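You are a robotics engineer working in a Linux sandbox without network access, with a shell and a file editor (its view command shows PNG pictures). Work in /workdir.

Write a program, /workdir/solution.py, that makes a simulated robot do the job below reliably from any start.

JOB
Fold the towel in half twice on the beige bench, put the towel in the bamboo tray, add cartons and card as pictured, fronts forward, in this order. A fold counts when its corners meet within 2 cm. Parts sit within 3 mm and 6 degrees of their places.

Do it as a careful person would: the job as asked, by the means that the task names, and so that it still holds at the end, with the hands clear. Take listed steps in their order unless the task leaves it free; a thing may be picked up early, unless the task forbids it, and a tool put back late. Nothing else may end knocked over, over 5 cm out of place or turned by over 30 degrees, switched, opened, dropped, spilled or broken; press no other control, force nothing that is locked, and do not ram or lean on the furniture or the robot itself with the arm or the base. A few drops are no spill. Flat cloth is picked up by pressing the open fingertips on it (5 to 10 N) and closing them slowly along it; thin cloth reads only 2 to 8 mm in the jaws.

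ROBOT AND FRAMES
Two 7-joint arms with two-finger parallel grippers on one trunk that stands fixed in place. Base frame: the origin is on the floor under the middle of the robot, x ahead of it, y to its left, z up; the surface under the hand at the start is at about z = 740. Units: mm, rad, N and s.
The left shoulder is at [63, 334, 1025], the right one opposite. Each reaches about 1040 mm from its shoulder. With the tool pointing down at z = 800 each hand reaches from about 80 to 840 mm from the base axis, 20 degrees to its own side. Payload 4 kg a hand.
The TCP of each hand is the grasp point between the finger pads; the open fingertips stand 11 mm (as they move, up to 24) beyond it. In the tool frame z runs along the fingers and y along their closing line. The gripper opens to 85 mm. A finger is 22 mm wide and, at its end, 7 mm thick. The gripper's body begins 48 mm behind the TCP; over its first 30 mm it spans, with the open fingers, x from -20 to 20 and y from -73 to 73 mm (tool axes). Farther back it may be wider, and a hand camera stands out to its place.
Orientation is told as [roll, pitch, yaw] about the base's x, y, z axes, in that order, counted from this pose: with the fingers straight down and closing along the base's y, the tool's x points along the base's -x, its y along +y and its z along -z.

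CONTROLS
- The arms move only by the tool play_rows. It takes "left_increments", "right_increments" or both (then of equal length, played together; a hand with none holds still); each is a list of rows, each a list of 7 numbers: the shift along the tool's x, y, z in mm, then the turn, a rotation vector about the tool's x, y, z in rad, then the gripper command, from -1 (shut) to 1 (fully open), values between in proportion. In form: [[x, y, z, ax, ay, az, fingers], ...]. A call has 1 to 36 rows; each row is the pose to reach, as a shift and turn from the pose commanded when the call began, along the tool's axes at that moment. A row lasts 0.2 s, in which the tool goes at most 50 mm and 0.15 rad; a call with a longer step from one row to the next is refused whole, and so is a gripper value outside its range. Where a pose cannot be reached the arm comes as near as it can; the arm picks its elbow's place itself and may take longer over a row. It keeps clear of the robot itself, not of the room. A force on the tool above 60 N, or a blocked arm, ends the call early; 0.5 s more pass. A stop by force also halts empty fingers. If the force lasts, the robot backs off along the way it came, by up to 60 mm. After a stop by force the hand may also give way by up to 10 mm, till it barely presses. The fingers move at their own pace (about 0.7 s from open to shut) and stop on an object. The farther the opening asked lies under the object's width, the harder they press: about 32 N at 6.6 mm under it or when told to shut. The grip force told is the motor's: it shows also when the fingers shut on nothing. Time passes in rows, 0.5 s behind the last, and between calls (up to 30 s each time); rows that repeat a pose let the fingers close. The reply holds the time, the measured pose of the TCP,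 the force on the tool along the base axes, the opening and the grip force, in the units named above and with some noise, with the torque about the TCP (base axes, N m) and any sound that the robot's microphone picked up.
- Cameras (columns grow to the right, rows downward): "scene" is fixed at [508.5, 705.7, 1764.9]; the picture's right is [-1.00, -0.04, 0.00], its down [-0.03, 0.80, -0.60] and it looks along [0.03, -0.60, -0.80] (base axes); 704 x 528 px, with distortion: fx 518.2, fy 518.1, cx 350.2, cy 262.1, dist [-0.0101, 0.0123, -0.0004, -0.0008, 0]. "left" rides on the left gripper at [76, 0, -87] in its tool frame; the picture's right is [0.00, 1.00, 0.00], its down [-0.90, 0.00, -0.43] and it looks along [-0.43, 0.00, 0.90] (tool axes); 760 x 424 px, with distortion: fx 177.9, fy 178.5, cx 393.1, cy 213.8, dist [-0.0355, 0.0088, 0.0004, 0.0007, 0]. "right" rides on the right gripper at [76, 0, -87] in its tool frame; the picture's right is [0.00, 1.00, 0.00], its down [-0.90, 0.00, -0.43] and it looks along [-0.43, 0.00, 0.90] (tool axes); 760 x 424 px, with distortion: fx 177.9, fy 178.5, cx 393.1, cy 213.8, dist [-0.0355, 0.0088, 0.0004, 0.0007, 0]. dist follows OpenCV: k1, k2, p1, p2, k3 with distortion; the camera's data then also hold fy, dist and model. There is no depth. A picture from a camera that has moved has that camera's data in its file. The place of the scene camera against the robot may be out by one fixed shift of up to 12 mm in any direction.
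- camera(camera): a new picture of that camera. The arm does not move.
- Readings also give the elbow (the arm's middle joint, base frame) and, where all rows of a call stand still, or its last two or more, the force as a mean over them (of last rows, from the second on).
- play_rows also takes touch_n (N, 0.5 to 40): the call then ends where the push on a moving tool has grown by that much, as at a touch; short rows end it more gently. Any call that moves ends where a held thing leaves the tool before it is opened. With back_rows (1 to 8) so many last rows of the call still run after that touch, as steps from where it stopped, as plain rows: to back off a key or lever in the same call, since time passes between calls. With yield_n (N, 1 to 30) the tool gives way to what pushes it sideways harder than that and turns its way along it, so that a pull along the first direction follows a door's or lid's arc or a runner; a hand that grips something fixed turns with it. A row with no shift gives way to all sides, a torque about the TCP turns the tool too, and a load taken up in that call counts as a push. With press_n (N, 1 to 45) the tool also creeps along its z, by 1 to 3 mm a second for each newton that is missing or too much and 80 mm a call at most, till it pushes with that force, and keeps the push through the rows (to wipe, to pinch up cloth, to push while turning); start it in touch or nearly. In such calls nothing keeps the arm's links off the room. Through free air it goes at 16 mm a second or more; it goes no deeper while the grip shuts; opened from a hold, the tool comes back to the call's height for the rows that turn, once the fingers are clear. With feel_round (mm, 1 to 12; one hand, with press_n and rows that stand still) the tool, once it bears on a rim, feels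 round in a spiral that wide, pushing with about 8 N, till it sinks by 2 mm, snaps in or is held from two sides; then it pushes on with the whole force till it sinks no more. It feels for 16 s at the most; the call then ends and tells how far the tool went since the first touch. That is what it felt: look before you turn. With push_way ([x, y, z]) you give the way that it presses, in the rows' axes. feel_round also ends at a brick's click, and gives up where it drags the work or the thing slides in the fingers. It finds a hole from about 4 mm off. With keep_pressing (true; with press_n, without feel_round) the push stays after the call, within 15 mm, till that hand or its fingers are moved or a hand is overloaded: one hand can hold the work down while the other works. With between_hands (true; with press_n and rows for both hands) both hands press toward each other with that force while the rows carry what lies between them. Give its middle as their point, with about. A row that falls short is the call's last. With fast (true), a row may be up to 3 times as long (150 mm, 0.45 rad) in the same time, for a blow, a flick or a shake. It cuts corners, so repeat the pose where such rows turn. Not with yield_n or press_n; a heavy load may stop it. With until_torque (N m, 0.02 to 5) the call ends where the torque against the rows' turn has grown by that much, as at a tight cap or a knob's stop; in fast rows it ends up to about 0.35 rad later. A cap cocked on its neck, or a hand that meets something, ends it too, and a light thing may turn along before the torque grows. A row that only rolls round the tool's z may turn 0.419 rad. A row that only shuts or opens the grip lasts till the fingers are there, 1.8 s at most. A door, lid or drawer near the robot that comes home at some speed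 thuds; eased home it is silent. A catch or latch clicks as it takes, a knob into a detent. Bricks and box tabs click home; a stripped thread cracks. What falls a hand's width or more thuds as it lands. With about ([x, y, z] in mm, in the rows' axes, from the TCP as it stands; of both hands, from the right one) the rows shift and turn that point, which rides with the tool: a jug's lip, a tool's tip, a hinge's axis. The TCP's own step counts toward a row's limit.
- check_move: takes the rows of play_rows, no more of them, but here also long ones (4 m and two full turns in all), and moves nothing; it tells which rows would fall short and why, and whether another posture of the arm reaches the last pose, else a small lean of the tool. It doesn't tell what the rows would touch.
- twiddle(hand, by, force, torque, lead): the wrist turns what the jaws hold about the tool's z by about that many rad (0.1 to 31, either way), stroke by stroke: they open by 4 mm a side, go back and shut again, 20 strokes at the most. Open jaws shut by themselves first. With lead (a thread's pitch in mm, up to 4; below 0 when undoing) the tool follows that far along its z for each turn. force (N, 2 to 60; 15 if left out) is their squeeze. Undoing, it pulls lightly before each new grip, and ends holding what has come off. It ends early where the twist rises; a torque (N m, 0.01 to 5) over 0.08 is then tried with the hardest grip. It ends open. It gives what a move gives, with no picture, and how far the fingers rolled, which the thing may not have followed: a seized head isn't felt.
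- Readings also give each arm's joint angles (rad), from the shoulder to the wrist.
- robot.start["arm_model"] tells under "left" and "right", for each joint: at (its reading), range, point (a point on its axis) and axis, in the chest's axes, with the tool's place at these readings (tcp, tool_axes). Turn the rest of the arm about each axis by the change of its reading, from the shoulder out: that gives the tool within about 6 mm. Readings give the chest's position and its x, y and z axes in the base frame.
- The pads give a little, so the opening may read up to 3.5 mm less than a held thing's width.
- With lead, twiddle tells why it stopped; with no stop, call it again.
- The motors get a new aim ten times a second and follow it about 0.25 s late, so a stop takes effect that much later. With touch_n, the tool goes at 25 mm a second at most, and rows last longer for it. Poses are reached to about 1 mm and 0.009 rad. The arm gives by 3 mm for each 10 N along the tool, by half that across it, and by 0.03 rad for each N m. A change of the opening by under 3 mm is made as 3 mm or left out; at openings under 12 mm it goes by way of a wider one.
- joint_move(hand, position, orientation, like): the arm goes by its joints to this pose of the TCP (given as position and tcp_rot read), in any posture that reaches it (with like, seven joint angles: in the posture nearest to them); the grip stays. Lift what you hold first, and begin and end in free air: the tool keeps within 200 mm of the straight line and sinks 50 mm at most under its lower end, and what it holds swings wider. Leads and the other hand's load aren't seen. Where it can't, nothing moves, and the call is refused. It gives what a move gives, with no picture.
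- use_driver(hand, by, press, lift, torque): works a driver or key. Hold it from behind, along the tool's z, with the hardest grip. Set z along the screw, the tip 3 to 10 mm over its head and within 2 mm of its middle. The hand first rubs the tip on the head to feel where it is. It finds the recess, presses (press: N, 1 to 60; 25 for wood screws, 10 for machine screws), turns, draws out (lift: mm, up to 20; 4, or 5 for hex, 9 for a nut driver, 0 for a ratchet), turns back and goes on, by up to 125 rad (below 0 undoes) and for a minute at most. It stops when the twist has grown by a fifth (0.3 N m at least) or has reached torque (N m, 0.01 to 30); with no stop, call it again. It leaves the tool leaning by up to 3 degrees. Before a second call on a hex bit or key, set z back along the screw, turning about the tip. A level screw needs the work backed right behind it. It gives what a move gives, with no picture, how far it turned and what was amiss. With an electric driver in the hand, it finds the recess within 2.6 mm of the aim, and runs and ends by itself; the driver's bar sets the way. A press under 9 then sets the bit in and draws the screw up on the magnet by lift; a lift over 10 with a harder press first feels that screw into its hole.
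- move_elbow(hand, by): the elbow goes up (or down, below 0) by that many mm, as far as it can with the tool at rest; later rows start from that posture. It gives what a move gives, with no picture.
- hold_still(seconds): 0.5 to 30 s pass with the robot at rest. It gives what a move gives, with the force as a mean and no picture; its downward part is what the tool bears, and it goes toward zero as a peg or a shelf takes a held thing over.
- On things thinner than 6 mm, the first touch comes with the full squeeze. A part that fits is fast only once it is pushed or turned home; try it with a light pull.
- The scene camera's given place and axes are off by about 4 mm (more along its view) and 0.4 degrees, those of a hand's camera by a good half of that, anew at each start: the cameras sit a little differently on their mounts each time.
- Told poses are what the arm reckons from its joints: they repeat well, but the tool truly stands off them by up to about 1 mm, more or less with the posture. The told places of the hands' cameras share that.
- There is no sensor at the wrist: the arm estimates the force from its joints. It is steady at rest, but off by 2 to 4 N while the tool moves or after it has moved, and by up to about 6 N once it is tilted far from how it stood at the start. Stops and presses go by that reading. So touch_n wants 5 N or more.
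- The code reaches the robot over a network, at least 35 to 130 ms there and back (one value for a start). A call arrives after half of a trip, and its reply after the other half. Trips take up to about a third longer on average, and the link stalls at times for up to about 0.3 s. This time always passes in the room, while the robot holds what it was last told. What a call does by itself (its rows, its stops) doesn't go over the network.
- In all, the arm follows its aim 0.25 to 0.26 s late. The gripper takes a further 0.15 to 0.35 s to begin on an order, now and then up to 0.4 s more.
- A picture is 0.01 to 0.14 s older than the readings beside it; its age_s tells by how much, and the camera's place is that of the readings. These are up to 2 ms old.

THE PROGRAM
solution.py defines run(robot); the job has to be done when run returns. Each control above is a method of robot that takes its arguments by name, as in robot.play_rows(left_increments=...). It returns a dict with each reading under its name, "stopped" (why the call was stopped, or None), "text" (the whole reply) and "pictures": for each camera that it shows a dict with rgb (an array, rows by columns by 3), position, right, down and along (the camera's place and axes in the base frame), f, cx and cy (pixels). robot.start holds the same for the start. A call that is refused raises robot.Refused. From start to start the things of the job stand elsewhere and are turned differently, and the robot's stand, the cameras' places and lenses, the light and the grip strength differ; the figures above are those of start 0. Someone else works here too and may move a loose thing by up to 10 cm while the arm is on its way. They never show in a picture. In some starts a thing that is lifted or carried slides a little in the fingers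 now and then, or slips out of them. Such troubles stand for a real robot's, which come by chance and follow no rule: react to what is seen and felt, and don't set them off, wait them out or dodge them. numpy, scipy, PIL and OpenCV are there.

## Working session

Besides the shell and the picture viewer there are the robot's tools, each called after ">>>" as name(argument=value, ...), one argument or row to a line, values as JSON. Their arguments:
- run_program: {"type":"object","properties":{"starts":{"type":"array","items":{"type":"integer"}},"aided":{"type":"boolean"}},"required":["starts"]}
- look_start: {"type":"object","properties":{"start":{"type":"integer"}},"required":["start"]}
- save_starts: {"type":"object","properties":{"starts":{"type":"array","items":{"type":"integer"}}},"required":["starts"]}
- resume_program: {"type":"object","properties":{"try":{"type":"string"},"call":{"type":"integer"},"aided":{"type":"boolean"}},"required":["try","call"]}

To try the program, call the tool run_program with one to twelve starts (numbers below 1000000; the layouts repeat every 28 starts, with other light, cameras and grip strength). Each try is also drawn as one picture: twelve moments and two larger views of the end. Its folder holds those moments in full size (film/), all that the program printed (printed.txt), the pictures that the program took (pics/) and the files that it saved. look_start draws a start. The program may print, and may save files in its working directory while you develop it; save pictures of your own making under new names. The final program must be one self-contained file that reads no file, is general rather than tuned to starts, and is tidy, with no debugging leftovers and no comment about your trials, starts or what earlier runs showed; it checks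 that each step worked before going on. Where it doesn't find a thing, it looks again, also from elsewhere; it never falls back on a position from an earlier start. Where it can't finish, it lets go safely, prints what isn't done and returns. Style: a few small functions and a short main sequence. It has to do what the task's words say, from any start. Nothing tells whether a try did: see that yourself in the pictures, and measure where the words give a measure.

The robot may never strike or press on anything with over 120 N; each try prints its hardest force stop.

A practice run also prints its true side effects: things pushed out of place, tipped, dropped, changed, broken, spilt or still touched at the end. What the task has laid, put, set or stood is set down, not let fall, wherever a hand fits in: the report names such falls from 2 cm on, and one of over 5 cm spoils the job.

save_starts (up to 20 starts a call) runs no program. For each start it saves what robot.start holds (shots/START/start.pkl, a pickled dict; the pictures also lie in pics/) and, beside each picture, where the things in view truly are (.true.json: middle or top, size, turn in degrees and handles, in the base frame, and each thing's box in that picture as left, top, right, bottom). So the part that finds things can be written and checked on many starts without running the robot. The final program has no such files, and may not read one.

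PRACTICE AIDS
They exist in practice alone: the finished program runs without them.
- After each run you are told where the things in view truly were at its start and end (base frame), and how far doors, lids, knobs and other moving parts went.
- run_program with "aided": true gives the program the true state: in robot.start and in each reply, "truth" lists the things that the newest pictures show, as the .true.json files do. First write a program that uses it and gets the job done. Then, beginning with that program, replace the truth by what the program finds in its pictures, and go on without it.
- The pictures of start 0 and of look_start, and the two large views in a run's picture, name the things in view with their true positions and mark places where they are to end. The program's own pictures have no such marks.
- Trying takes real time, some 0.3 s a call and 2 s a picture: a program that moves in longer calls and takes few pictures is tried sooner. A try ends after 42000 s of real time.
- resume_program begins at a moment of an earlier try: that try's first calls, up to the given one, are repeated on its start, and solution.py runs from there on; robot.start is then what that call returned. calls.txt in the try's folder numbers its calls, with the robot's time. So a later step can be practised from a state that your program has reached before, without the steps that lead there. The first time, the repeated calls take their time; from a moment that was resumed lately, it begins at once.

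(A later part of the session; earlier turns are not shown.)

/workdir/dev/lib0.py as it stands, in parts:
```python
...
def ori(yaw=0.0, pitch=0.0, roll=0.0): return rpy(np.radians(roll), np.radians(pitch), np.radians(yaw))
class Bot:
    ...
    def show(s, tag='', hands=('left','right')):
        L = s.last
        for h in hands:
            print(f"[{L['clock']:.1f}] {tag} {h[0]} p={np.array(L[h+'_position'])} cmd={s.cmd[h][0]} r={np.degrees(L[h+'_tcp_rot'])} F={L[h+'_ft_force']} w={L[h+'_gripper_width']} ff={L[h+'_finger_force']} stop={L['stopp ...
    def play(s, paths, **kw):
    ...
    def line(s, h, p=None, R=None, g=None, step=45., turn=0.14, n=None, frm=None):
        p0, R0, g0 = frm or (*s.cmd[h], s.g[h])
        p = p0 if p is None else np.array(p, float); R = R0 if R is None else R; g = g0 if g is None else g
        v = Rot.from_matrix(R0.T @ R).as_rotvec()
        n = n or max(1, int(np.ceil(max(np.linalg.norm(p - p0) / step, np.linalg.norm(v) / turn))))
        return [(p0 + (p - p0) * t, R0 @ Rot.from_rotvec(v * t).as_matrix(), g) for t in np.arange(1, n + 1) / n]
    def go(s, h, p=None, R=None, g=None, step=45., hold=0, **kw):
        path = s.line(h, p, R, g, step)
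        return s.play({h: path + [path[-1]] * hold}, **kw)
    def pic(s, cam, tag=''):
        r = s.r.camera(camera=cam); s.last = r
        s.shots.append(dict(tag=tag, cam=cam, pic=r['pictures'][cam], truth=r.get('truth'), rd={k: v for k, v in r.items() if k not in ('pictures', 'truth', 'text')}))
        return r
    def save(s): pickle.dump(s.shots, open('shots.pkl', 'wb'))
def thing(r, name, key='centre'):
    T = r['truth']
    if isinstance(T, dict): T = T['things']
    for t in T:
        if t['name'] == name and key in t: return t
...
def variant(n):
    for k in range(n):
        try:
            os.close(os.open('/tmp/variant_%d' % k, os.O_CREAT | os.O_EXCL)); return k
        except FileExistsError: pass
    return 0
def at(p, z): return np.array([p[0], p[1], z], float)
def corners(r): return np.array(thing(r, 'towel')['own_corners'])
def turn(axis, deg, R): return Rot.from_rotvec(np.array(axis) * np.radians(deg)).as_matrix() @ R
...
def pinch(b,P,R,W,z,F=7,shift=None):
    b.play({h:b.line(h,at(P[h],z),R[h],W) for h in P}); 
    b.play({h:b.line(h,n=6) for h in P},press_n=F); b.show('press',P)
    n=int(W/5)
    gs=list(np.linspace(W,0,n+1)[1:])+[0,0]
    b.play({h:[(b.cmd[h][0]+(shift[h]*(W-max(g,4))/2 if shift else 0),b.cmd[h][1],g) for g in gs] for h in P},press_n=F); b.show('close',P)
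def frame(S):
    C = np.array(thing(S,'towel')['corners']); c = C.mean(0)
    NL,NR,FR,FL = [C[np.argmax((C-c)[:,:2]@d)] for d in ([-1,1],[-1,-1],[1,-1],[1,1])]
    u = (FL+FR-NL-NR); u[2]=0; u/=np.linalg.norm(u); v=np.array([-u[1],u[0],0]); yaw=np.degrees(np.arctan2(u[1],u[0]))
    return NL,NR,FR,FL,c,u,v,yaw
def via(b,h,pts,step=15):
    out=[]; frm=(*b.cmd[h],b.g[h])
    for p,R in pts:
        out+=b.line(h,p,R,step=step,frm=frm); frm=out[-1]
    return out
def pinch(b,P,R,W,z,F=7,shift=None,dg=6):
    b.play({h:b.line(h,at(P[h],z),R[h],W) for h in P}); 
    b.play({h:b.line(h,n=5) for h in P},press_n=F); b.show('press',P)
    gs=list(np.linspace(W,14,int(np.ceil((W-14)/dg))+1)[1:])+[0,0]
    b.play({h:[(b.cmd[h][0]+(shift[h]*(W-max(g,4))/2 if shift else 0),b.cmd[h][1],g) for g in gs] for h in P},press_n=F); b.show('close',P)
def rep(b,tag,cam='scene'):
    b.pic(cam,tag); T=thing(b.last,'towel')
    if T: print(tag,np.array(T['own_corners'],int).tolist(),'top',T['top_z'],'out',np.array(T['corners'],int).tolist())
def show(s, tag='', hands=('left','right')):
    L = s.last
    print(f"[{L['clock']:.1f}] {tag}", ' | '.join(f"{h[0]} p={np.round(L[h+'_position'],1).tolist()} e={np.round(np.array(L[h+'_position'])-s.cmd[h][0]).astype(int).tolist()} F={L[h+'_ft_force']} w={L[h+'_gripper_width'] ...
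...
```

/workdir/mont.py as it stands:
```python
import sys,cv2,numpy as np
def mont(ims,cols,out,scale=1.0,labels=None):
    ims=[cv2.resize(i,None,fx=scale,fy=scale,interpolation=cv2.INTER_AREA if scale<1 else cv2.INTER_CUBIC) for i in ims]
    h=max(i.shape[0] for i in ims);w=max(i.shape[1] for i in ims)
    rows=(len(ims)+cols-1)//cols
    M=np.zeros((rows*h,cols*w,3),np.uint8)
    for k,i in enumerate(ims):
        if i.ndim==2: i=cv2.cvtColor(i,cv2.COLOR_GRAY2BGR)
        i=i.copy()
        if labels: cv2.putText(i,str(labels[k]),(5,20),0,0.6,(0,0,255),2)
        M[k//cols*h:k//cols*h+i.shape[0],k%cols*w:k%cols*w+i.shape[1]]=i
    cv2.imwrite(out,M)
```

```bash
cd /workdir; for d in $(ls -d runs/* | tail -4); do echo $d; cat $d/printed.txt; done
```

```text
runs/008_start102
variant 3 Sun Dec 27 21:49:51 2026
[3.1] above l p=[348.0,289.6,900.3] e=[1,0,0] F=[-1.2,1.0,1.2] w=31.5 ff=0.1 | r p=[361.8,23.0,900.2] e=[0,-1,0] F=[-1.0,-0.6,-1.3] w=31.5 ff=0.0 
[5.8] press l p=[347.8,289.8,766.5] e=[0,0,0] F=[-1.1,-0.9,4.9] w=31.5 ff=0.0 | r p=[362.3,23.9,765.6] e=[0,0,0] F=[-1.0,-0.2,8.0] w=31.9 ff=0.3 
[7.4] close l p=[348.4,276.3,766.8] e=[0,0,0] F=[-0.3,1.7,6.0] w=4.8 ff=8.1 | r p=[362.4,36.7,766.6] e=[0,0,0] F=[-0.7,-1.2,7.6] w=4.4 ff=7.2 
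[9.8] arc l p=[507.1,284.5,915.6] e=[0,-1,-3] F=[-2.6,-0.1,0.5] w=4.4 ff=7.4 | r p=[518.9,47.4,914.1] e=[0,0,-5] F=[-0.6,0.7,-3.1] w=4.4 ff=6.9 
arc [[507, 290, 878], [523, 40, 878], [675, 17, 743], [659, 332, 743]] top 901.0 out [[510, 324, 763], [524, 8, 764], [675, 17, 743], [659, 332, 743]]
[12.2] arc l p=[643.2,292.3,844.6] e=[-20,-2,42] F=[-1.7,0.9,0.5] w=4.4 ff=7.9 | r p=[648.1,55.1,848.3] e=[-27,-2,46] F=[-0.5,-0.2,-1.5] w=4.4 ff=7.0 
arc [[642, 297, 807], [652, 47, 813], [675, 17, 743], [659, 332, 743]] top 834.0 out [[540, 328, 744], [556, 8, 744], [675, 17, 743], [659, 332, 743]]
[14.3] open l p=[643.2,292.3,844.8] e=[-20,-2,42] F=[-1.6,0.9,0.4] w=30.4 ff=0.1 | r p=[647.6,55.4,848.4] e=[-28,-1,46] F=[-0.8,-1.4,-0.4] w=30.4 ff=0.0 
[16.0] up l p=[642.6,292.4,945.4] e=[-20,-2,43] F=[-1.0,0.2,0.6] w=30.4 ff=0.1 | r p=[646.8,54.6,948.1] e=[-28,-2,46] F=[-0.8,0.0,-2.4] w=30.4 ff=0.2 
end [[606, 325, 755], [633, 12, 755], [675, 17, 743], [659, 332, 743]] top 765.0 out [[540, 328, 744], [556, 8, 744], [685, 17, 748], [663, 334, 753]]
69.88685607910156
runs/008_start18
variant 0 Sun Dec 27 21:49:49 2026
[5.7] press l p=[510.1,293.6,766.5] e=[0,0,0] F=[-1.2,0.5,7.7] w=32.0 ff=0.2 | r p=[524.4,39.9,767.0] e=[0,0,0] F=[-0.4,-1.5,5.8] w=32.0 ff=0.1 
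[12.8] close l p=[510.9,293.0,767.4] e=[0,0,0] F=[0.3,0.4,6.3] w=5.8 ff=5.3 | r p=[524.2,40.2,767.7] e=[0,0,0] F=[0.2,-0.2,6.8] w=5.1 ff=4.9 
[16.1] lift l p=[714.4,305.7,914.2] e=[0,0,-4] F=[0.5,-0.8,0.0] w=5.1 ff=5.1 | r p=[727.8,52.3,914.1] e=[-1,0,-4] F=[0.1,1.1,-0.5] w=5.1 ff=5.4 
[20.7] lay l p=[488.3,292.3,772.8] e=[-2,0,-3] F=[0.9,0.1,1.3] w=5.1 ff=4.2 | r p=[504.0,38.0,772.5] e=[0,-1,-4] F=[0.0,-0.1,0.8] w=5.1 ff=5.2 
lay [[638, 333, 743], [660, 15, 743], [664, 16, 749], [646, 333, 748]] top 761.0 out [[493, 322, 761], [511, 7, 760], [664, 16, 749], [646, 333, 748]]
[22.1] open l p=[488.3,292.3,772.7] e=[-2,0,-3] F=[0.8,0.4,1.1] w=30.1 ff=0.0 | r p=[503.9,37.9,772.4] e=[0,-1,-4] F=[-0.2,-0.2,0.6] w=30.1 ff=0.0 
end [[638, 333, 743], [660, 15, 743], [665, 16, 749], [647, 333, 748]] top 763.0 out [[489, 322, 756], [509, 8, 759], [665, 16, 749], [647, 333, 748]]
124.1213002204895
runs/008_start46
variant 2 Sun Dec 27 21:49:50 2026
[5.9] press l p=[509.9,292.8,766.7] e=[0,0,0] F=[-0.9,-1.2,6.8] w=31.6 ff=0.9 | r p=[523.9,40.4,766.3] e=[0,0,0] F=[-0.4,-1.9,7.0] w=32.0 ff=0.4 
[13.8] close l p=[510.9,293.1,767.2] e=[0,0,0] F=[0.2,-0.9,6.4] w=4.1 ff=33.0 | r p=[524.0,41.8,767.0] e=[0,0,0] F=[0.3,-1.9,6.8] w=5.4 ff=5.0 
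[16.8] lift l p=[658.1,302.6,912.4] e=[-1,1,-6] F=[0.1,-0.5,0.2] w=4.1 ff=32.5 | r p=[672.9,47.4,909.9] e=[-1,-2,-8] F=[0.5,-2.1,0.0] w=5.1 ff=4.6 
[21.3] lay l p=[433.0,288.4,773.4] e=[-1,0,-3] F=[2.3,0.0,2.7] w=4.1 ff=32.2 | r p=[448.2,33.9,771.3] e=[-1,-2,-5] F=[0.7,-1.1,2.7] w=5.1 ff=4.2 
lay [[568, 329, 743], [588, 10, 743], [596, 12, 750], [577, 328, 747]] top 761.0 out [[426, 317, 749], [446, 3, 759], [596, 12, 750], [577, 328, 747]]
[22.6] open l p=[433.2,288.4,771.8] e=[-1,0,-4] F=[1.0,0.3,0.7] w=29.9 ff=0.1 | r p=[447.6,33.8,770.4] e=[-1,-2,-6] F=[0.1,-1.0,1.3] w=30.3 ff=0.0 
open [[579, 328, 743], [599, 12, 743], [606, 15, 750], [587, 327, 747]] top 761.0 out [[429, 319, 755], [449, 3, 760], [606, 15, 750], [587, 327, 747]]
[26.6] brush l p=[410.1,287.1,769.0] e=[1,0,-1] F=[2.3,2.1,8.6] w=30.3 ff=0.7 | r p=[424.9,33.4,768.9] e=[1,-1,-1] F=[1.8,-2.4,8.2] w=30.9 ff=0.8 
brush [[531, 327, 743], [551, 8, 743], [558, 10, 750], [539, 326, 748]] top 753.0 out [[382, 314, 748], [402, 1, 744], [558, 10, 750], [539, 326, 748]]
end [[527, 327, 743], [547, 8, 743], [554, 10, 750], [535, 326, 748]] top 754.0 out [[377, 315, 754], [397, -1, 754], [554, 10, 750], [535, 326, 748]]
159.77074575424194
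runs/008_start74
variant 1 Sun Dec 27 21:49:50 2026
[6.2] press l p=[509.4,293.2,765.6] e=[0,0,0] F=[-0.1,0.0,6.6] w=45.7 ff=0.6 | r p=[524.5,40.5,765.3] e=[0,0,0] F=[-2.6,-1.5,6.8] w=45.7 ff=0.8 
[14.6] close l p=[509.8,291.9,768.5] e=[0,0,0] F=[-0.7,-0.8,7.1] w=6.5 ff=9.1 | r p=[524.6,41.6,768.0] e=[0,0,0] F=[0.2,1.5,7.0] w=6.5 ff=7.2 
[17.9] lift l p=[713.3,307.2,916.0] e=[-1,2,-2] F=[-0.2,-0.8,-0.3] w=4.3 ff=30.2 | r p=[729.0,52.1,912.7] e=[1,0,-5] F=[-0.6,-1.4,0.0] w=5.8 ff=4.8 
[22.5] lay l p=[488.6,293.0,773.7] e=[-1,1,-2] F=[0.5,0.6,2.1] w=4.3 ff=29.4 | r p=[503.4,36.4,771.8] e=[0,-2,-4] F=[-0.3,-1.0,-0.4] w=5.8 ff=5.7 
lay [[632, 337, 743], [655, 19, 743], [663, 17, 749], [637, 334, 748]] top 766.0 out [[491, 318, 766], [505, 14, 754], [663, 17, 749], [637, 334, 748]]
[24.1] open l p=[488.8,292.9,773.5] e=[-1,1,-2] F=[-0.2,0.1,0.7] w=30.2 ff=0.1 | r p=[502.5,36.4,771.3] e=[-1,-2,-5] F=[0.3,-1.0,-1.5] w=29.5 ff=0.1 
end [[632, 337, 743], [655, 19, 743], [663, 17, 749], [637, 334, 748]] top 766.0 out [[489, 319, 765], [505, 10, 753], [663, 17, 749], [637, 334, 748]]
195.93942594528198
```

```bash
cd /workdir; rm -f /tmp/variant_*
cat >> dev/lib0.py <<'E'
import builtins
_log=open('log.txt','w')
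def print(*a):
    builtins.print(*a,file=_log,flush=True)
def fold1(b,s0=175):
    NL,NR,FR,FL,c,u,v,yaw=frame(b.r.start)
    W=32
    P={'left':(NL+FL)/2-v*30+u*2,'right':(NR+FR)/2+v*30+u*2}
    R={'left':ori(yaw+90),'right':ori(yaw-90)}
    b.play({h:b.line(h,at(P[h],900),R[h],W) for h in H})
    pinch(b,P,R,W,770,dg=9)
    b.play({h:via(b,h,[(at(P[h],930),R[h]),(at(P[h]+u*s0,918),turn(v,-18,R[h]))],35)+via2([(at(P[h]+u*s0,918),turn(v,-18,R[h]))]+[(at(P[h]+u*(s0-s),z),turn(v,-t,R[h])) for s,z,t in [(70,896,10),(110,875,10),(225,778,10)]],0,18) for h in H})
    P={h:b.cmd[h][0].copy() for h in H}
    b.play({h:b.line(h,g=30,n=1) for h in H})
    b.play({h:via(b,h,[(at(P[h],800),R[h]),(at(P[h]+u*25,800),R[h]),(at(P[h]+u*25,778),R[h]),(at(P[h]-u*5,773),R[h]),(at(P[h]-u*25,771),R[h]),(at(P[h]-u*25,790),R[h])],14) for h in H}); b.show('brush')
    b.play({h:b.line(h,at(b.cmd[h][0],900),step=40) for h in H}); rep(b,'fold1')
def via2(pts,g,step):
    out=[]; frm=(*pts[0],g)
    for p,R in pts[1:]:
        out+=Bot.line(None,None,p,R,step=step,frm=frm); frm=out[-1]
    return out
def look_at(eye,target,roll_dir=(0,0,1)):
    # tool pose whose camera is at eye and looks at target; camera on the upper side
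    a=np.array(target,float)-eye; a/=np.linalg.norm(a)
    up=np.array(roll_dir,float); up-=a*(up@a); up/=np.linalg.norm(up)
    z=0.903*a+0.43*(-up)*-1*-1; x=-0.43*a+0.903*up*-1*-1
    z=0.903*a+0.43*up; x=-0.43*a+0.903*up
    x/=np.linalg.norm(x); z-=x*(z@x); z/=np.linalg.norm(z)
    R=np.column_stack([x,np.cross(z,x),z])
    return eye-R@[76,0,-87],R
E
cat > dev/e6.py <<'E'
def run(robot):
    t00=time.time()
    b = Bot(robot); S = robot.start; V=variant(8); print('variant',V,time.ctime())
    fold1(b)
    NL,NR,FR,FL,c,u,v,yaw=frame(b.last)
    O=corners(b.last); far=[O[np.argsort(O[:,1])[k]].mean(0) for k in ([2,3],[0,1])]
    NL,NR,FL,FR=[at(p,743) for p in (NL,NR,far[0],far[1])]
    h='left'
    obs=(np.array([c[0]+10,-150,900]),ori(-90,-40))
    if V<4:
        W,F,off=[(50,10,35),(50,16,0),(70,10,20),(40,7,55)][V]
        p=(NL+NR+FL+FR)/4+u*off
        b.play({'right':b.line('right',*obs,85),h:b.line(h,at(p,900),ori(yaw),W)}); b.pic('left','fold1')
        pinch(b,{h:p},{h:ori(yaw)},W,775,F,dg=9); rep(b,'pinch2','right')
        b.go(h,at(p,940),step=25); b.show('lift',[h]); rep(b,'lift2','right')
        R=ori(yaw)
        b.play({h:via(b,h,[(at(p+v*s,z),turn(u,t,R)) for s,z,t in [(140,925,0),(60,898,0),(10,870,0),(-90,785,0)]],18)}); rep(b,'lay2','right')
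        b.play({h:b.line(h,g=40,n=1)})
        b.go(h,b.cmd[h][0]+[0,0,100]-v*20,step=30)
    else:
        W,F,al,be=[(40,8,45,35),(50,8,45,35),(40,8,30,30),(50,8,0,40)][V-4]
        R0=ori(yaw+90)
        def tcp(pc,R): return pc-R@[-11 if al else 0,0,23.5]
        e0=(NL+FL)/2; e1=(NR+FR)/2; L=np.linalg.norm(e1-e0)
        pc=at(e0-v*12,746); R=turn(u,-al,R0)
        b.play({'right':b.line('right',[c[0]+10,-250,950],ori(-90,-40),85),h:b.line(h,tcp(at(pc,880),R),R,W)}); b.pic('left','fold1')
        b.go(h,tcp(at(pc,752),R)); pw=[float(a) for a in R.T@[0,0,-1]]
        b.play({h:b.line(h,n=6)},press_n=F,push_way=pw); b.show('press',[h])
        gs=list(np.linspace(W,14,int(np.ceil((W-14)/9))+1)[1:])+[0,0]
        b.play({h:[(*b.cmd[h],g) for g in gs]},press_n=F,push_way=pw); b.show('close',[h]); rep(b,'pinch2','right'); b.pic('left','pinch2')
        Lp=L-24
        def arc(t):
            R=turn(u,-al+(al+be)*min(1,t/2.2),R0)
            return tcp(at(pc-v*Lp/2*(1-np.cos(t)),748+(Lp/2-15)*np.sin(t)),R),R,0
        b.play({h:[arc(t) for t in np.linspace(0.1,1.57,12)]}); rep(b,'arc','right')
        R=turn(u,be,R0); end=tcp(at(e1+v*(12+22),782),R)
        path=[arc(t) for t in np.linspace(1.7,2.5,7)]
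        b.play({h:path+b.line(h,end,R,step=15,frm=path[-1])}); b.show('lay',[h]); rep(b,'lay2','right')
        b.play({h:b.line(h,g=50,n=1)}); rep(b,'open','right')
        b.go(h,b.cmd[h][0]+[0,0,100]-v*50,step=30)
    rep(b,'end2'); T=thing(b.last,'towel'); c=np.array(T['centre'])
    b.go(h,at(c+v*130,800),ori(yaw+270-360,0),60) if 0 else b.go(h,at(c+u*60,870),ori(yaw),60)
    b.pic('left','end2')
    b.save(); print(time.time()-t00)
E
cat dev/lib0.py dev/e6.py > solution.py
cat > logs.sh <<'E'
#!/bin/bash
# logs of the last run_program call; optional grep pattern
n=${2:-$(ls -d runs/* | tail -1 | sed 's/runs\/\([0-9]*\)_.*/\1/')}
for d in $(grep -H '^variant' runs/${n}_*/log.txt | sort -t' ' -k2n | cut -d: -f1); do echo "== $d"; grep -E "${1:-.}" $d; done
E
chmod +x logs.sh
```

```text
(no output)
```

>>> run_program(
  starts=[18,46,74,102,130,158,186,214],
  aided=true,
)

```text
start 18: the program ran to its end; ended at 44 s after 26 calls; force stops 0; side effects: none; picture: runs/009_start18/film.png
truly, at the start (base frame, mm): towel middle [516.0, 166.0, 743.0], its own corners [[350.0, 314.0, 745.0], [367.0, 0.0, 743.0], [684.0, 20.0, 743.0], [666.0, 332.0, 743.0]], 100% lying open; beige bench top [715.0, 70.0, 740.0], turned -90.0 degrees; bamboo tray top [473.0, -152.0, 745.0], turned -90.0 degrees; price card middle [388.0, -304.0, 776.0], turned -175.0 degrees; small cream carton middle [583.0, -331.0, 785.0], turned 16.0 degrees; large wash carton middle [489.0, -342.0, 807.0], turned 11.0 degrees; bamboo tray middle [494.0, -152.0, 755.0], turned -90.0 degrees; price card rest middle [388.0, -304.0, 751.0], turned -175.0 degrees; header card middle [715.0, -589.0, 841.0], turned 0.0 degrees; leaflet middle [869.0, -140.0, 873.0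], turned -104.0 degrees; card rest middle [715.0, -610.0, 755.0], turned 0.0 degrees
truly, at the end (base frame, mm): towel middle [496.0, 127.0, 755.0], its own corners [[509.0, 230.0, 743.0], [573.0, 12.0, 743.0], [580.0, 13.0, 749.0], [538.0, 212.0, 753.0]], 33% lying open; beige bench top [715.0, 70.0, 740.0], turned -90.0 degrees; bamboo tray top [473.0, -152.0, 745.0], turned -90.0 degrees; price card middle [388.0, -304.0, 776.0], turned -175.0 degrees; small cream carton middle [583.0, -331.0, 785.0], turned 16.0 degrees; large wash carton middle [489.0, -342.0, 807.0], turned 11.0 degrees; bamboo tray middle [494.0, -152.0, 755.0], turned -90.0 degrees; price card rest middle [388.0, -304.0, 751.0], turned -175.0 degrees; leaflet middle [869.0, -140.0, 873.0], turned -104.0 degrees; header card middle [715.0, -589.0, 841.0], turned 0.0 degrees

start 46: the program ran to its end; ended at 50 s after 24 calls; force stops 0; side effects: none; picture: runs/009_start46/film.png
truly, at the start (base frame, mm): towel middle [516.0, 166.0, 743.0], its own corners [[350.0, 314.0, 745.0], [367.0, 0.0, 743.0], [684.0, 20.0, 743.0], [665.0, 332.0, 743.0]], 100% lying open; beige bench top [715.0, 70.0, 740.0], turned -90.0 degrees; bamboo tray top [473.0, -152.0, 745.0], turned -90.0 degrees; price card middle [388.0, -304.0, 776.0], turned -175.0 degrees; small cream carton middle [583.0, -331.0, 785.0], turned 16.0 degrees; large wash carton middle [489.0, -341.0, 807.0], turned 11.0 degrees; price card rest middle [388.0, -304.0, 751.0], turned -175.0 degrees; bamboo tray middle [494.0, -152.0, 755.0], turned -90.0 degrees
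truly, at the end (base frame, mm): towel middle [495.0, 165.0, 752.0], its own corners [[564.0, 254.0, 743.0], [563.0, 240.0, 743.0], [584.0, 211.0, 743.0], [564.0, 258.0, 748.0]], 28% lying open; bamboo tray top [473.0, -152.0, 745.0], turned -90.0 degrees; price card middle [388.0, -304.0, 776.0], turned -175.0 degrees; small cream carton middle [583.0, -331.0, 785.0], turned 16.0 degrees; large wash carton middle [489.0, -341.0, 807.0], turned 11.0 degrees; bamboo tray middle [494.0, -152.0, 755.0], turned -90.0 degrees; price card rest middle [388.0, -304.0, 751.0], turned -175.0 degrees; leaflet middle [869.0, -140.0, 873.0], turned -104.0 degrees

start 74: the program ran to its end; ended at 50 s after 24 calls; force stops 0; side effects: none; picture: runs/009_start74/film.png
truly, at the start (base frame, mm): towel middle [516.0, 166.0, 743.0], its own corners [[350.0, 314.0, 745.0], [367.0, 0.0, 743.0], [684.0, 20.0, 743.0], [665.0, 332.0, 743.0]], 100% lying open; beige bench top [715.0, 70.0, 740.0], turned -90.0 degrees; bamboo tray top [473.0, -152.0, 745.0], turned -90.0 degrees; price card middle [388.0, -304.0, 776.0], turned -175.0 degrees; small cream carton middle [583.0, -331.0, 785.0], turned 16.0 degrees; large wash carton middle [489.0, -341.0, 807.0], turned 11.0 degrees; price card rest middle [388.0, -304.0, 751.0], turned -175.0 degrees; bamboo tray middle [494.0, -152.0, 755.0], turned -90.0 degrees; header card middle [715.0, -589.0, 841.0], turned 0.0 degrees; card rest middle [715.0, -610.0, 755.0], turned 0.0 degrees; leaflet middle [869.0, -140.0, 873.0], turned -104.0 degrees
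truly, at the end (base frame, mm): towel middle [516.0, 177.0, 754.0], its own corners [[593.0, 252.0, 748.0], [604.0, 239.0, 746.0], [618.0, 215.0, 743.0], [588.0, 248.0, 756.0]], 28% lying open; beige bench top [715.0, 70.0, 740.0], turned -90.0 degrees; bamboo tray top [473.0, -152.0, 745.0], turned -90.0 degrees; price card middle [388.0, -304.0, 776.0], turned -175.0 degrees; small cream carton middle [583.0, -331.0, 785.0], turned 16.0 degrees; large wash carton middle [489.0, -341.0, 807.0], turned 11.0 degrees; bamboo tray middle [494.0, -152.0, 755.0], turned -90.0 degrees; price card rest middle [388.0, -304.0, 751.0], turned -175.0 degrees; leaflet middle [869.0, -140.0, 873.0], turned -104.0 degrees

start 102: the program ran to its end; ended at 45 s after 24 calls; force stops 0; side effects: none; picture: runs/009_start102/film.png
truly, at the start (base frame, mm): towel middle [516.0, 166.0, 743.0], its own corners [[350.0, 314.0, 745.0], [367.0, 0.0, 743.0], [684.0, 20.0, 743.0], [665.0, 332.0, 743.0]], 100% lying open; beige bench top [715.0, 70.0, 740.0], turned -90.0 degrees; bamboo tray top [473.0, -152.0, 745.0], turned -90.0 degrees; price card middle [388.0, -304.0, 776.0], turned -175.0 degrees; small cream carton middle [583.0, -331.0, 785.0], turned 16.0 degrees; large wash carton middle [489.0, -341.0, 807.0], turned 11.0 degrees; price card rest middle [388.0, -304.0, 751.0], turned -175.0 degrees; bamboo tray middle [494.0, -152.0, 755.0], turned -90.0 degrees; header card middle [715.0, -589.0, 841.0], turned 0.0 degrees
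truly, at the end (base frame, mm): towel middle [511.0, 167.0, 752.0], its own corners [[600.0, 238.0, 743.0], [576.0, 230.0, 743.0], [601.0, 204.0, 743.0], [600.0, 241.0, 748.0]], 29% lying open; beige bench top [715.0, 70.0, 740.0], turned -90.0 degrees; bamboo tray top [473.0, -152.0, 745.0], turned -90.0 degrees; price card middle [388.0, -304.0, 776.0], turned -175.0 degrees; small cream carton middle [583.0, -331.0, 785.0], turned 16.0 degrees; large wash carton middle [489.0, -341.0, 807.0], turned 11.0 degrees; bamboo tray middle [494.0, -152.0, 755.0], turned -90.0 degrees; price card rest middle [388.0, -304.0, 751.0], turned -175.0 degrees; leaflet middle [869.0, -140.0, 873.0], turned -104.0 degrees

start 130: the program ran to its end; ended at 41 s after 26 calls; force stops 0; side effects: none; picture: runs/009_start130/film.png
truly, at the start (base frame, mm): towel middle [516.0, 166.0, 743.0], its own corners [[350.0, 314.0, 745.0], [367.0, 0.0, 743.0], [684.0, 20.0, 743.0], [665.0, 332.0, 743.0]], 100% lying open; beige bench top [715.0, 70.0, 740.0], turned -90.0 degrees; bamboo tray top [473.0, -152.0, 745.0], turned -90.0 degrees; price card middle [388.0, -304.0, 776.0], turned -175.0 degrees; small cream carton middle [583.0, -331.0, 785.0], turned 16.0 degrees; large wash carton middle [489.0, -341.0, 807.0], turned 11.0 degrees; price card rest middle [388.0, -304.0, 751.0], turned -175.0 degrees; bamboo tray middle [494.0, -152.0, 755.0], turned -90.0 degrees
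truly, at the end (base frame, mm): towel middle [496.0, 131.0, 754.0], its own corners [[519.0, 239.0, 743.0], [574.0, 13.0, 743.0], [581.0, 14.0, 750.0], [547.0, 220.0, 748.0]], 34% lying open; beige bench top [715.0, 70.0, 740.0], turned -90.0 degrees; bamboo tray top [473.0, -152.0, 745.0], turned -90.0 degrees; price card middle [388.0, -304.0, 776.0], turned -175.0 degrees; small cream carton middle [583.0, -331.0, 785.0], turned 16.0 degrees; large wash carton middle [489.0, -341.0, 807.0], turned 11.0 degrees; bamboo tray middle [494.0, -152.0, 755.0], turned -90.0 degrees; price card rest middle [388.0, -304.0, 751.0], turned -175.0 degrees; leaflet middle [869.0, -140.0, 873.0], turned -104.0 degrees; header card middle [715.0, -589.0, 841.0], turned 0.0 degrees

start 158: the program ran to its end; ended at 47 s after 26 calls; force stops 0; side effects: none; picture: runs/009_start158/film.png
truly, at the start (base frame, mm): towel middle [516.0, 166.0, 743.0], its own corners [[350.0, 314.0, 745.0], [367.0, 0.0, 743.0], [684.0, 20.0, 743.0], [666.0, 332.0, 743.0]], 100% lying open; beige bench top [715.0, 70.0, 740.0], turned -90.0 degrees; bamboo tray top [473.0, -152.0, 745.0], turned -90.0 degrees; price card middle [388.0, -304.0, 776.0], turned -175.0 degrees; small cream carton middle [583.0, -331.0, 785.0], turned 16.0 degrees; large wash carton middle [489.0, -342.0, 807.0], turned 11.0 degrees; price card rest middle [388.0, -304.0, 751.0], turned -175.0 degrees; bamboo tray middle [494.0, -152.0, 755.0], turned -90.0 degrees; header card middle [715.0, -589.0, 841.0], turned 0.0 degrees; leaflet middle [869.0, -140.0, 873.0], turned -104.0 degrees
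truly, at the end (base frame, mm): towel middle [492.0, 166.0, 747.0], its own corners [[549.0, 332.0, 743.0], [575.0, 14.0, 743.0], [582.0, 16.0, 749.0], [554.0, 324.0, 749.0]], 50% lying open; beige bench top [715.0, 70.0, 740.0], turned -90.0 degrees; bamboo tray top [473.0, -152.0, 745.0], turned -90.0 degrees; price card middle [388.0, -304.0, 776.0], turned -175.0 degrees; small cream carton middle [583.0, -331.0, 785.0], turned 16.0 degrees; large wash carton middle [489.0, -342.0, 807.0], turned 11.0 degrees; bamboo tray middle [494.0, -152.0, 755.0], turned -90.0 degrees; price card rest middle [388.0, -304.0, 751.0], turned -175.0 degrees; leaflet middle [869.0, -140.0, 873.0], turned -104.0 degrees; header card middle [715.0, -589.0, 841.0], turned 0.0 degrees

start 186: the program ran to its end; ended at 45 s after 26 calls; force stops 0; side effects: none; picture: runs/009_start186/film.png
truly, at the start (base frame, mm): towel middle [516.0, 166.0, 743.0], its own corners [[350.0, 314.0, 745.0], [367.0, 0.0, 743.0], [684.0, 20.0, 743.0], [665.0, 332.0, 743.0]], 100% lying open; beige bench top [715.0, 70.0, 740.0], turned -90.0 degrees; bamboo tray top [473.0, -152.0, 745.0], turned -90.0 degrees; price card middle [388.0, -304.0, 776.0], turned -175.0 degrees; small cream carton middle [583.0, -331.0, 785.0], turned 16.0 degrees; large wash carton middle [489.0, -341.0, 807.0], turned 11.0 degrees; price card rest middle [388.0, -304.0, 751.0], turned -175.0 degrees; bamboo tray middle [494.0, -152.0, 755.0], turned -90.0 degrees
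truly, at the end (base frame, mm): towel middle [497.0, 132.0, 756.0], its own corners [[490.0, 240.0, 757.0], [578.0, 15.0, 743.0], [586.0, 17.0, 749.0], [542.0, 212.0, 779.0]], 33% lying open; beige bench top [715.0, 70.0, 740.0], turned -90.0 degrees; bamboo tray top [473.0, -152.0, 745.0], turned -90.0 degrees; price card middle [388.0, -304.0, 776.0], turned -175.0 degrees; small cream carton middle [583.0, -331.0, 785.0], turned 16.0 degrees; large wash carton middle [489.0, -341.0, 807.0], turned 11.0 degrees; bamboo tray middle [494.0, -152.0, 755.0], turned -90.0 degrees; price card rest middle [388.0, -304.0, 751.0], turned -175.0 degrees; leaflet middle [869.0, -140.0, 873.0], turned -104.0 degrees; header card middle [715.0, -589.0, 841.0], turned 0.0 degrees

start 214: the program ran to its end; ended at 43 s after 24 calls; force stops 0; side effects: none; picture: runs/009_start214/film.png
truly, at the start (base frame, mm): towel middle [516.0, 166.0, 743.0], its own corners [[350.0, 314.0, 745.0], [367.0, 0.0, 743.0], [684.0, 20.0, 743.0], [665.0, 332.0, 743.0]], 100% lying open; beige bench top [715.0, 70.0, 740.0], turned -90.0 degrees; bamboo tray top [473.0, -152.0, 745.0], turned -90.0 degrees; price card middle [388.0, -304.0, 776.0], turned -175.0 degrees; small cream carton middle [583.0, -331.0, 785.0], turned 16.0 degrees; large wash carton middle [489.0, -341.0, 807.0], turned 11.0 degrees; bamboo tray middle [494.0, -152.0, 755.0], turned -90.0 degrees; price card rest middle [388.0, -304.0, 751.0], turned -175.0 degrees
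truly, at the end (base frame, mm): towel middle [500.0, 163.0, 752.0], its own corners [[566.0, 253.0, 744.0], [567.0, 241.0, 743.0], [590.0, 204.0, 743.0], [570.0, 256.0, 750.0]], 29% lying open; beige bench top [715.0, 70.0, 740.0], turned -90.0 degrees; bamboo tray top [473.0, -152.0, 745.0], turned -90.0 degrees; price card middle [388.0, -304.0, 776.0], turned -175.0 degrees; small cream carton middle [583.0, -331.0, 785.0], turned 16.0 degrees; large wash carton middle [489.0, -341.0, 807.0], turned 11.0 degrees; bamboo tray middle [494.0, -152.0, 755.0], turned -90.0 degrees; price card rest middle [388.0, -304.0, 751.0], turned -175.0 degrees; leaflet middle [869.0, -140.0, 873.0], turned -104.0 degrees
```

```bash
cd /workdir; ./logs.sh | sed 's/ out .*//; s/ | r p.*//' | grep -v '^\[[0-9.]*\] \(press\|brush\)'
```

```text
== runs/009_start102/log.txt
variant 0 Sun Dec 27 21:54:33 2026
[12.6] close l p=[511.5,293.3,767.1] e=[0,0,0] F=[-2.1,-0.2,7.0] w=5.1 ff=6.3
fold1 [[559, 326, 743], [570, 7, 743], [577, 8, 750], [565, 325, 748]] top 754.0
[33.9] close l p=[526.9,163.7,770.5] e=[0,0,0] F=[-2.5,0.6,9.3] w=8.7 ff=29.9 
pinch2 [[578, 297, 743], [586, 36, 743], [592, 38, 750], [584, 295, 748]] top 774.0
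[35.9] lift l p=[524.6,165.4,934.8] e=[0,1,-5] F=[-1.6,0.7,-0.9] w=8.7 ff=29.5 
lift2 [[586, 154, 778], [575, 146, 776], [594, 138, 791], [583, 167, 781]] top 934.0
lay2 [[599, 233, 743], [576, 229, 743], [601, 203, 743], [599, 236, 749]] top 831.0
end2 [[600, 238, 743], [576, 230, 743], [601, 204, 743], [600, 241, 748]] top 775.0
308.76903557777405
== runs/009_start46/log.txt
variant 1 Sun Dec 27 21:54:34 2026
[12.7] close l p=[512.1,293.0,767.3] e=[0,0,0] F=[-0.2,0.5,7.0] w=5.1 ff=7.9
fold1 [[555, 327, 743], [574, 8, 743], [581, 9, 749], [561, 326, 748]] top 754.0
[35.2] close l p=[492.6,161.8,769.8] e=[0,0,0] F=[-0.8,-0.2,16.5] w=8.8 ff=33.1 
pinch2 [[558, 305, 743], [578, 30, 743], [584, 31, 749], [565, 304, 748]] top 787.0
[37.4] lift l p=[488.6,163.7,931.1] e=[-2,1,-9] F=[0.2,-0.5,-2.8] w=8.5 ff=32.9 
lift2 [[563, 180, 765], [568, 160, 767], [585, 150, 780], [563, 191, 769]] top 927.0
lay2 [[564, 255, 743], [563, 241, 743], [583, 213, 743], [565, 260, 748]] top 824.0
end2 [[564, 254, 743], [563, 240, 743], [584, 211, 743], [564, 258, 748]] top 776.0
345.244916677475
== runs/009_start214/log.txt
variant 2 Sun Dec 27 21:54:34 2026
[9.1] close l p=[512.1,292.9,767.4] e=[0,0,0] F=[-0.5,0.3,5.7] w=3.6 ff=41.8
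fold1 [[553, 330, 743], [577, 11, 743], [583, 12, 749], [560, 328, 748]] top 755.0
[32.4] close l p=[511.5,164.9,769.7] e=[0,0,0] F=[-1.1,0.7,9.4] w=9.5 ff=37.5 
pinch2 [[560, 303, 743], [585, 40, 743], [591, 41, 749], [567, 301, 748]] top 786.0
[34.6] lift l p=[510.7,166.0,935.8] e=[0,0,-4] F=[-1.9,0.9,-0.3] w=9.5 ff=37.0 
lift2 [[571, 183, 777], [570, 177, 776], [588, 166, 790], [574, 204, 784]] top 937.0
lay2 [[566, 253, 744], [567, 240, 743], [590, 204, 743], [571, 258, 749]] top 836.0
end2 [[566, 253, 744], [567, 241, 743], [590, 204, 743], [570, 256, 750]] top 775.0
337.7515687942505
== runs/009_start74/log.txt
variant 3 Sun Dec 27 21:54:35 2026
[13.2] close l p=[512.3,292.4,767.8] e=[0,0,0] F=[-1.0,0.1,6.8] w=4.0 ff=30.5
fold1 [[551, 330, 743], [577, 12, 743], [584, 12, 749], [560, 328, 747]] top 756.0
[35.8] close l p=[546.4,168.9,772.1] e=[0,0,0] F=[-0.4,0.4,7.3] w=8.6 ff=29.9 
pinch2 [[569, 310, 743], [591, 29, 743], [597, 30, 749], [577, 304, 747]] top 765.0
[38.1] lift l p=[546.0,168.9,937.1] e=[0,0,-3] F=[1.4,-0.1,-0.8] w=7.9 ff=28.8 
lift2 [[582, 184, 766], [586, 182, 769], [599, 172, 780], [575, 193, 774]] top 929.0
lay2 [[594, 249, 748], [605, 236, 746], [618, 212, 743], [588, 246, 756]] top 814.0
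end2 [[593, 252, 748], [604, 239, 746], [618, 215, 743], [588, 248, 756]] top 775.0
367.98815536499023
== runs/009_start186/log.txt
variant 4 Sun Dec 27 21:54:35 2026
[12.6] close l p=[512.7,292.8,767.7] e=[0,0,0] F=[-2.0,0.6,6.3] w=5.5 ff=7.9
fold1 [[551, 329, 743], [576, 11, 743], [584, 12, 749], [560, 328, 747]] top 756.0
[33.2] close l p=[478.0,318.2,770.0] e=[0,0,0] F=[-2.2,0.2,7.8] w=8.0 ff=24.0 
pinch2 [[536, 330, 743], [579, 14, 743], [586, 15, 749], [541, 330, 748]] top 761.0
arc [[487, 230, 848], [578, 15, 743], [586, 17, 749], [507, 221, 842]] top 890.0
[38.7] lay l p=[493.4,134.4,893.7] e=[-9,117,99] F=[-0.6,0.5,-1.5] w=7.2 ff=20.7 
lay2 [[487, 218, 851], [578, 15, 743], [586, 17, 749], [514, 208, 845]] top 890.0
open [[490, 240, 758], [578, 15, 743], [586, 17, 749], [542, 211, 779]] top 824.0
end2 [[490, 240, 757], [578, 15, 743], [586, 17, 749], [542, 212, 779]] top 824.0
321.9284405708313
== runs/009_start18/log.txt
variant 5 Sun Dec 27 21:54:35 2026
[13.2] close l p=[512.4,293.1,767.1] e=[0,0,0] F=[-1.3,0.6,7.1] w=3.8 ff=30.5
fold1 [[556, 327, 743], [572, 8, 743], [578, 9, 749], [563, 325, 748]] top 755.0
[34.0] close l p=[481.6,318.4,769.7] e=[0,0,0] F=[0.3,-1.0,7.7] w=8.3 ff=28.2 
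pinch2 [[539, 328, 743], [573, 11, 743], [580, 12, 749], [543, 327, 748]] top 763.0
arc [[493, 223, 841], [573, 12, 743], [580, 13, 749], [506, 215, 841]] top 890.0
[37.9] lay l p=[491.7,134.2,893.9] e=[-5,117,99] F=[-1.2,0.0,-0.4] w=7.7 ff=26.2 
lay2 [[489, 213, 843], [573, 12, 743], [580, 13, 749], [510, 204, 843]] top 890.0
open [[509, 230, 743], [573, 12, 743], [580, 13, 749], [538, 212, 753]] top 801.0
end2 [[509, 230, 743], [573, 12, 743], [580, 13, 749], [538, 212, 753]] top 801.0
327.3724830150604
== runs/009_start130/log.txt
variant 6 Sun Dec 27 21:55:09 2026
[8.9] close l p=[511.6,292.4,767.3] e=[0,0,0] F=[0.2,0.9,6.0] w=3.9 ff=25.7
fold1 [[555, 327, 743], [573, 8, 743], [579, 9, 750], [563, 326, 748]] top 755.0
[30.5] close l p=[482.0,312.2,771.8] e=[0,0,0] F=[-1.0,-0.1,8.6] w=7.3 ff=20.9 
pinch2 [[541, 329, 743], [574, 12, 743], [580, 13, 749], [546, 328, 748]] top 761.0
arc [[493, 221, 835], [574, 13, 743], [581, 14, 750], [503, 212, 836]] top 894.0
[34.6] lay l p=[492.8,132.7,895.7] e=[-5,115,99] F=[-0.6,0.8,0.7] w=7.3 ff=19.8 
lay2 [[493, 208, 836], [574, 13, 743], [581, 14, 750], [506, 199, 836]] top 893.0
open [[519, 239, 743], [574, 13, 743], [581, 14, 750], [547, 220, 748]] top 796.0
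end2 [[519, 239, 743], [574, 13, 743], [581, 14, 750], [547, 220, 748]] top 796.0
279.8970012664795
== runs/009_start158/log.txt
variant 7 Sun Dec 27 21:55:10 2026
[13.4] close l p=[513.3,292.9,767.4] e=[0,0,0] F=[-0.5,-0.6,7.6] w=4.9 ff=9.9
fold1 [[554, 328, 743], [574, 9, 743], [580, 10, 749], [561, 327, 748]] top 755.0
[36.1] close l p=[480.3,309.6,770.6] e=[0,0,0] F=[0.7,0.4,7.4] w=9.5 ff=29.3 
pinch2 [[537, 329, 743], [575, 13, 743], [582, 14, 749], [540, 328, 748]] top 763.0
arc [[490, 237, 819], [575, 14, 743], [582, 16, 749], [499, 233, 824]] top 888.0
[39.9] lay l p=[488.7,183.7,893.5] e=[-10,160,93] F=[0.1,1.5,-0.5] w=9.1 ff=27.8 
lay2 [[490, 237, 819], [575, 14, 743], [582, 16, 749], [499, 233, 824]] top 888.0
open [[549, 332, 743], [575, 14, 743], [582, 16, 749], [554, 324, 749]] top 762.0
end2 [[549, 332, 743], [575, 14, 743], [582, 16, 749], [554, 324, 749]] top 762.0
315.69875741004944
```

```bash
cd /workdir; cat > ms.py <<'E'
import sys,pickle,glob
from mont import *
# ms.py runno "starts" cam tags scale [x0 y0 x1 y1]
n=int(sys.argv[1]); cam=sys.argv[3]; tags=sys.argv[4].split(','); sc=float(sys.argv[5]); crop=(slice(None),slice(None))
if len(sys.argv)>9: x0,y0,x1,y1=map(int,sys.argv[6:10]); crop=(slice(y0,y1),slice(x0,x1))
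ims=[];lab=[]
for s in sys.argv[2].split(','):
    S=pickle.load(open(glob.glob('runs/%03d_*start%s'%(n,s))[0]+'/shots.pkl','rb'))
    for t in tags:
        k=[x for x in S if x['tag']==t and x['cam'] in cam.split(',')]
        ims.append(k[-1]['pic']['rgb'][crop][...,::-1] if k else np.zeros((10,10,3),np.uint8)); lab.append(s+' '+t)
mont(ims,int(sys.argv[10]) if len(sys.argv)>10 else len(tags),'v/m.png',sc,lab)
E
python3 ms.py 9 102,74,18,186 right,left pinch2,lift2,lay2,end2 1.6 240 100 540 330; python3 -c "
import pickle
for s in (18,158):
  S=pickle.load(open(f'runs/009_start{s}/shots.pkl','rb'))
  for x in S:
    if x['tag']=='lay2': print({k:v for k,v in x['rd'].items() if 'joint' in k or 'elbow' in k or 'position' in k})
"
```

```text
{}
{}
```

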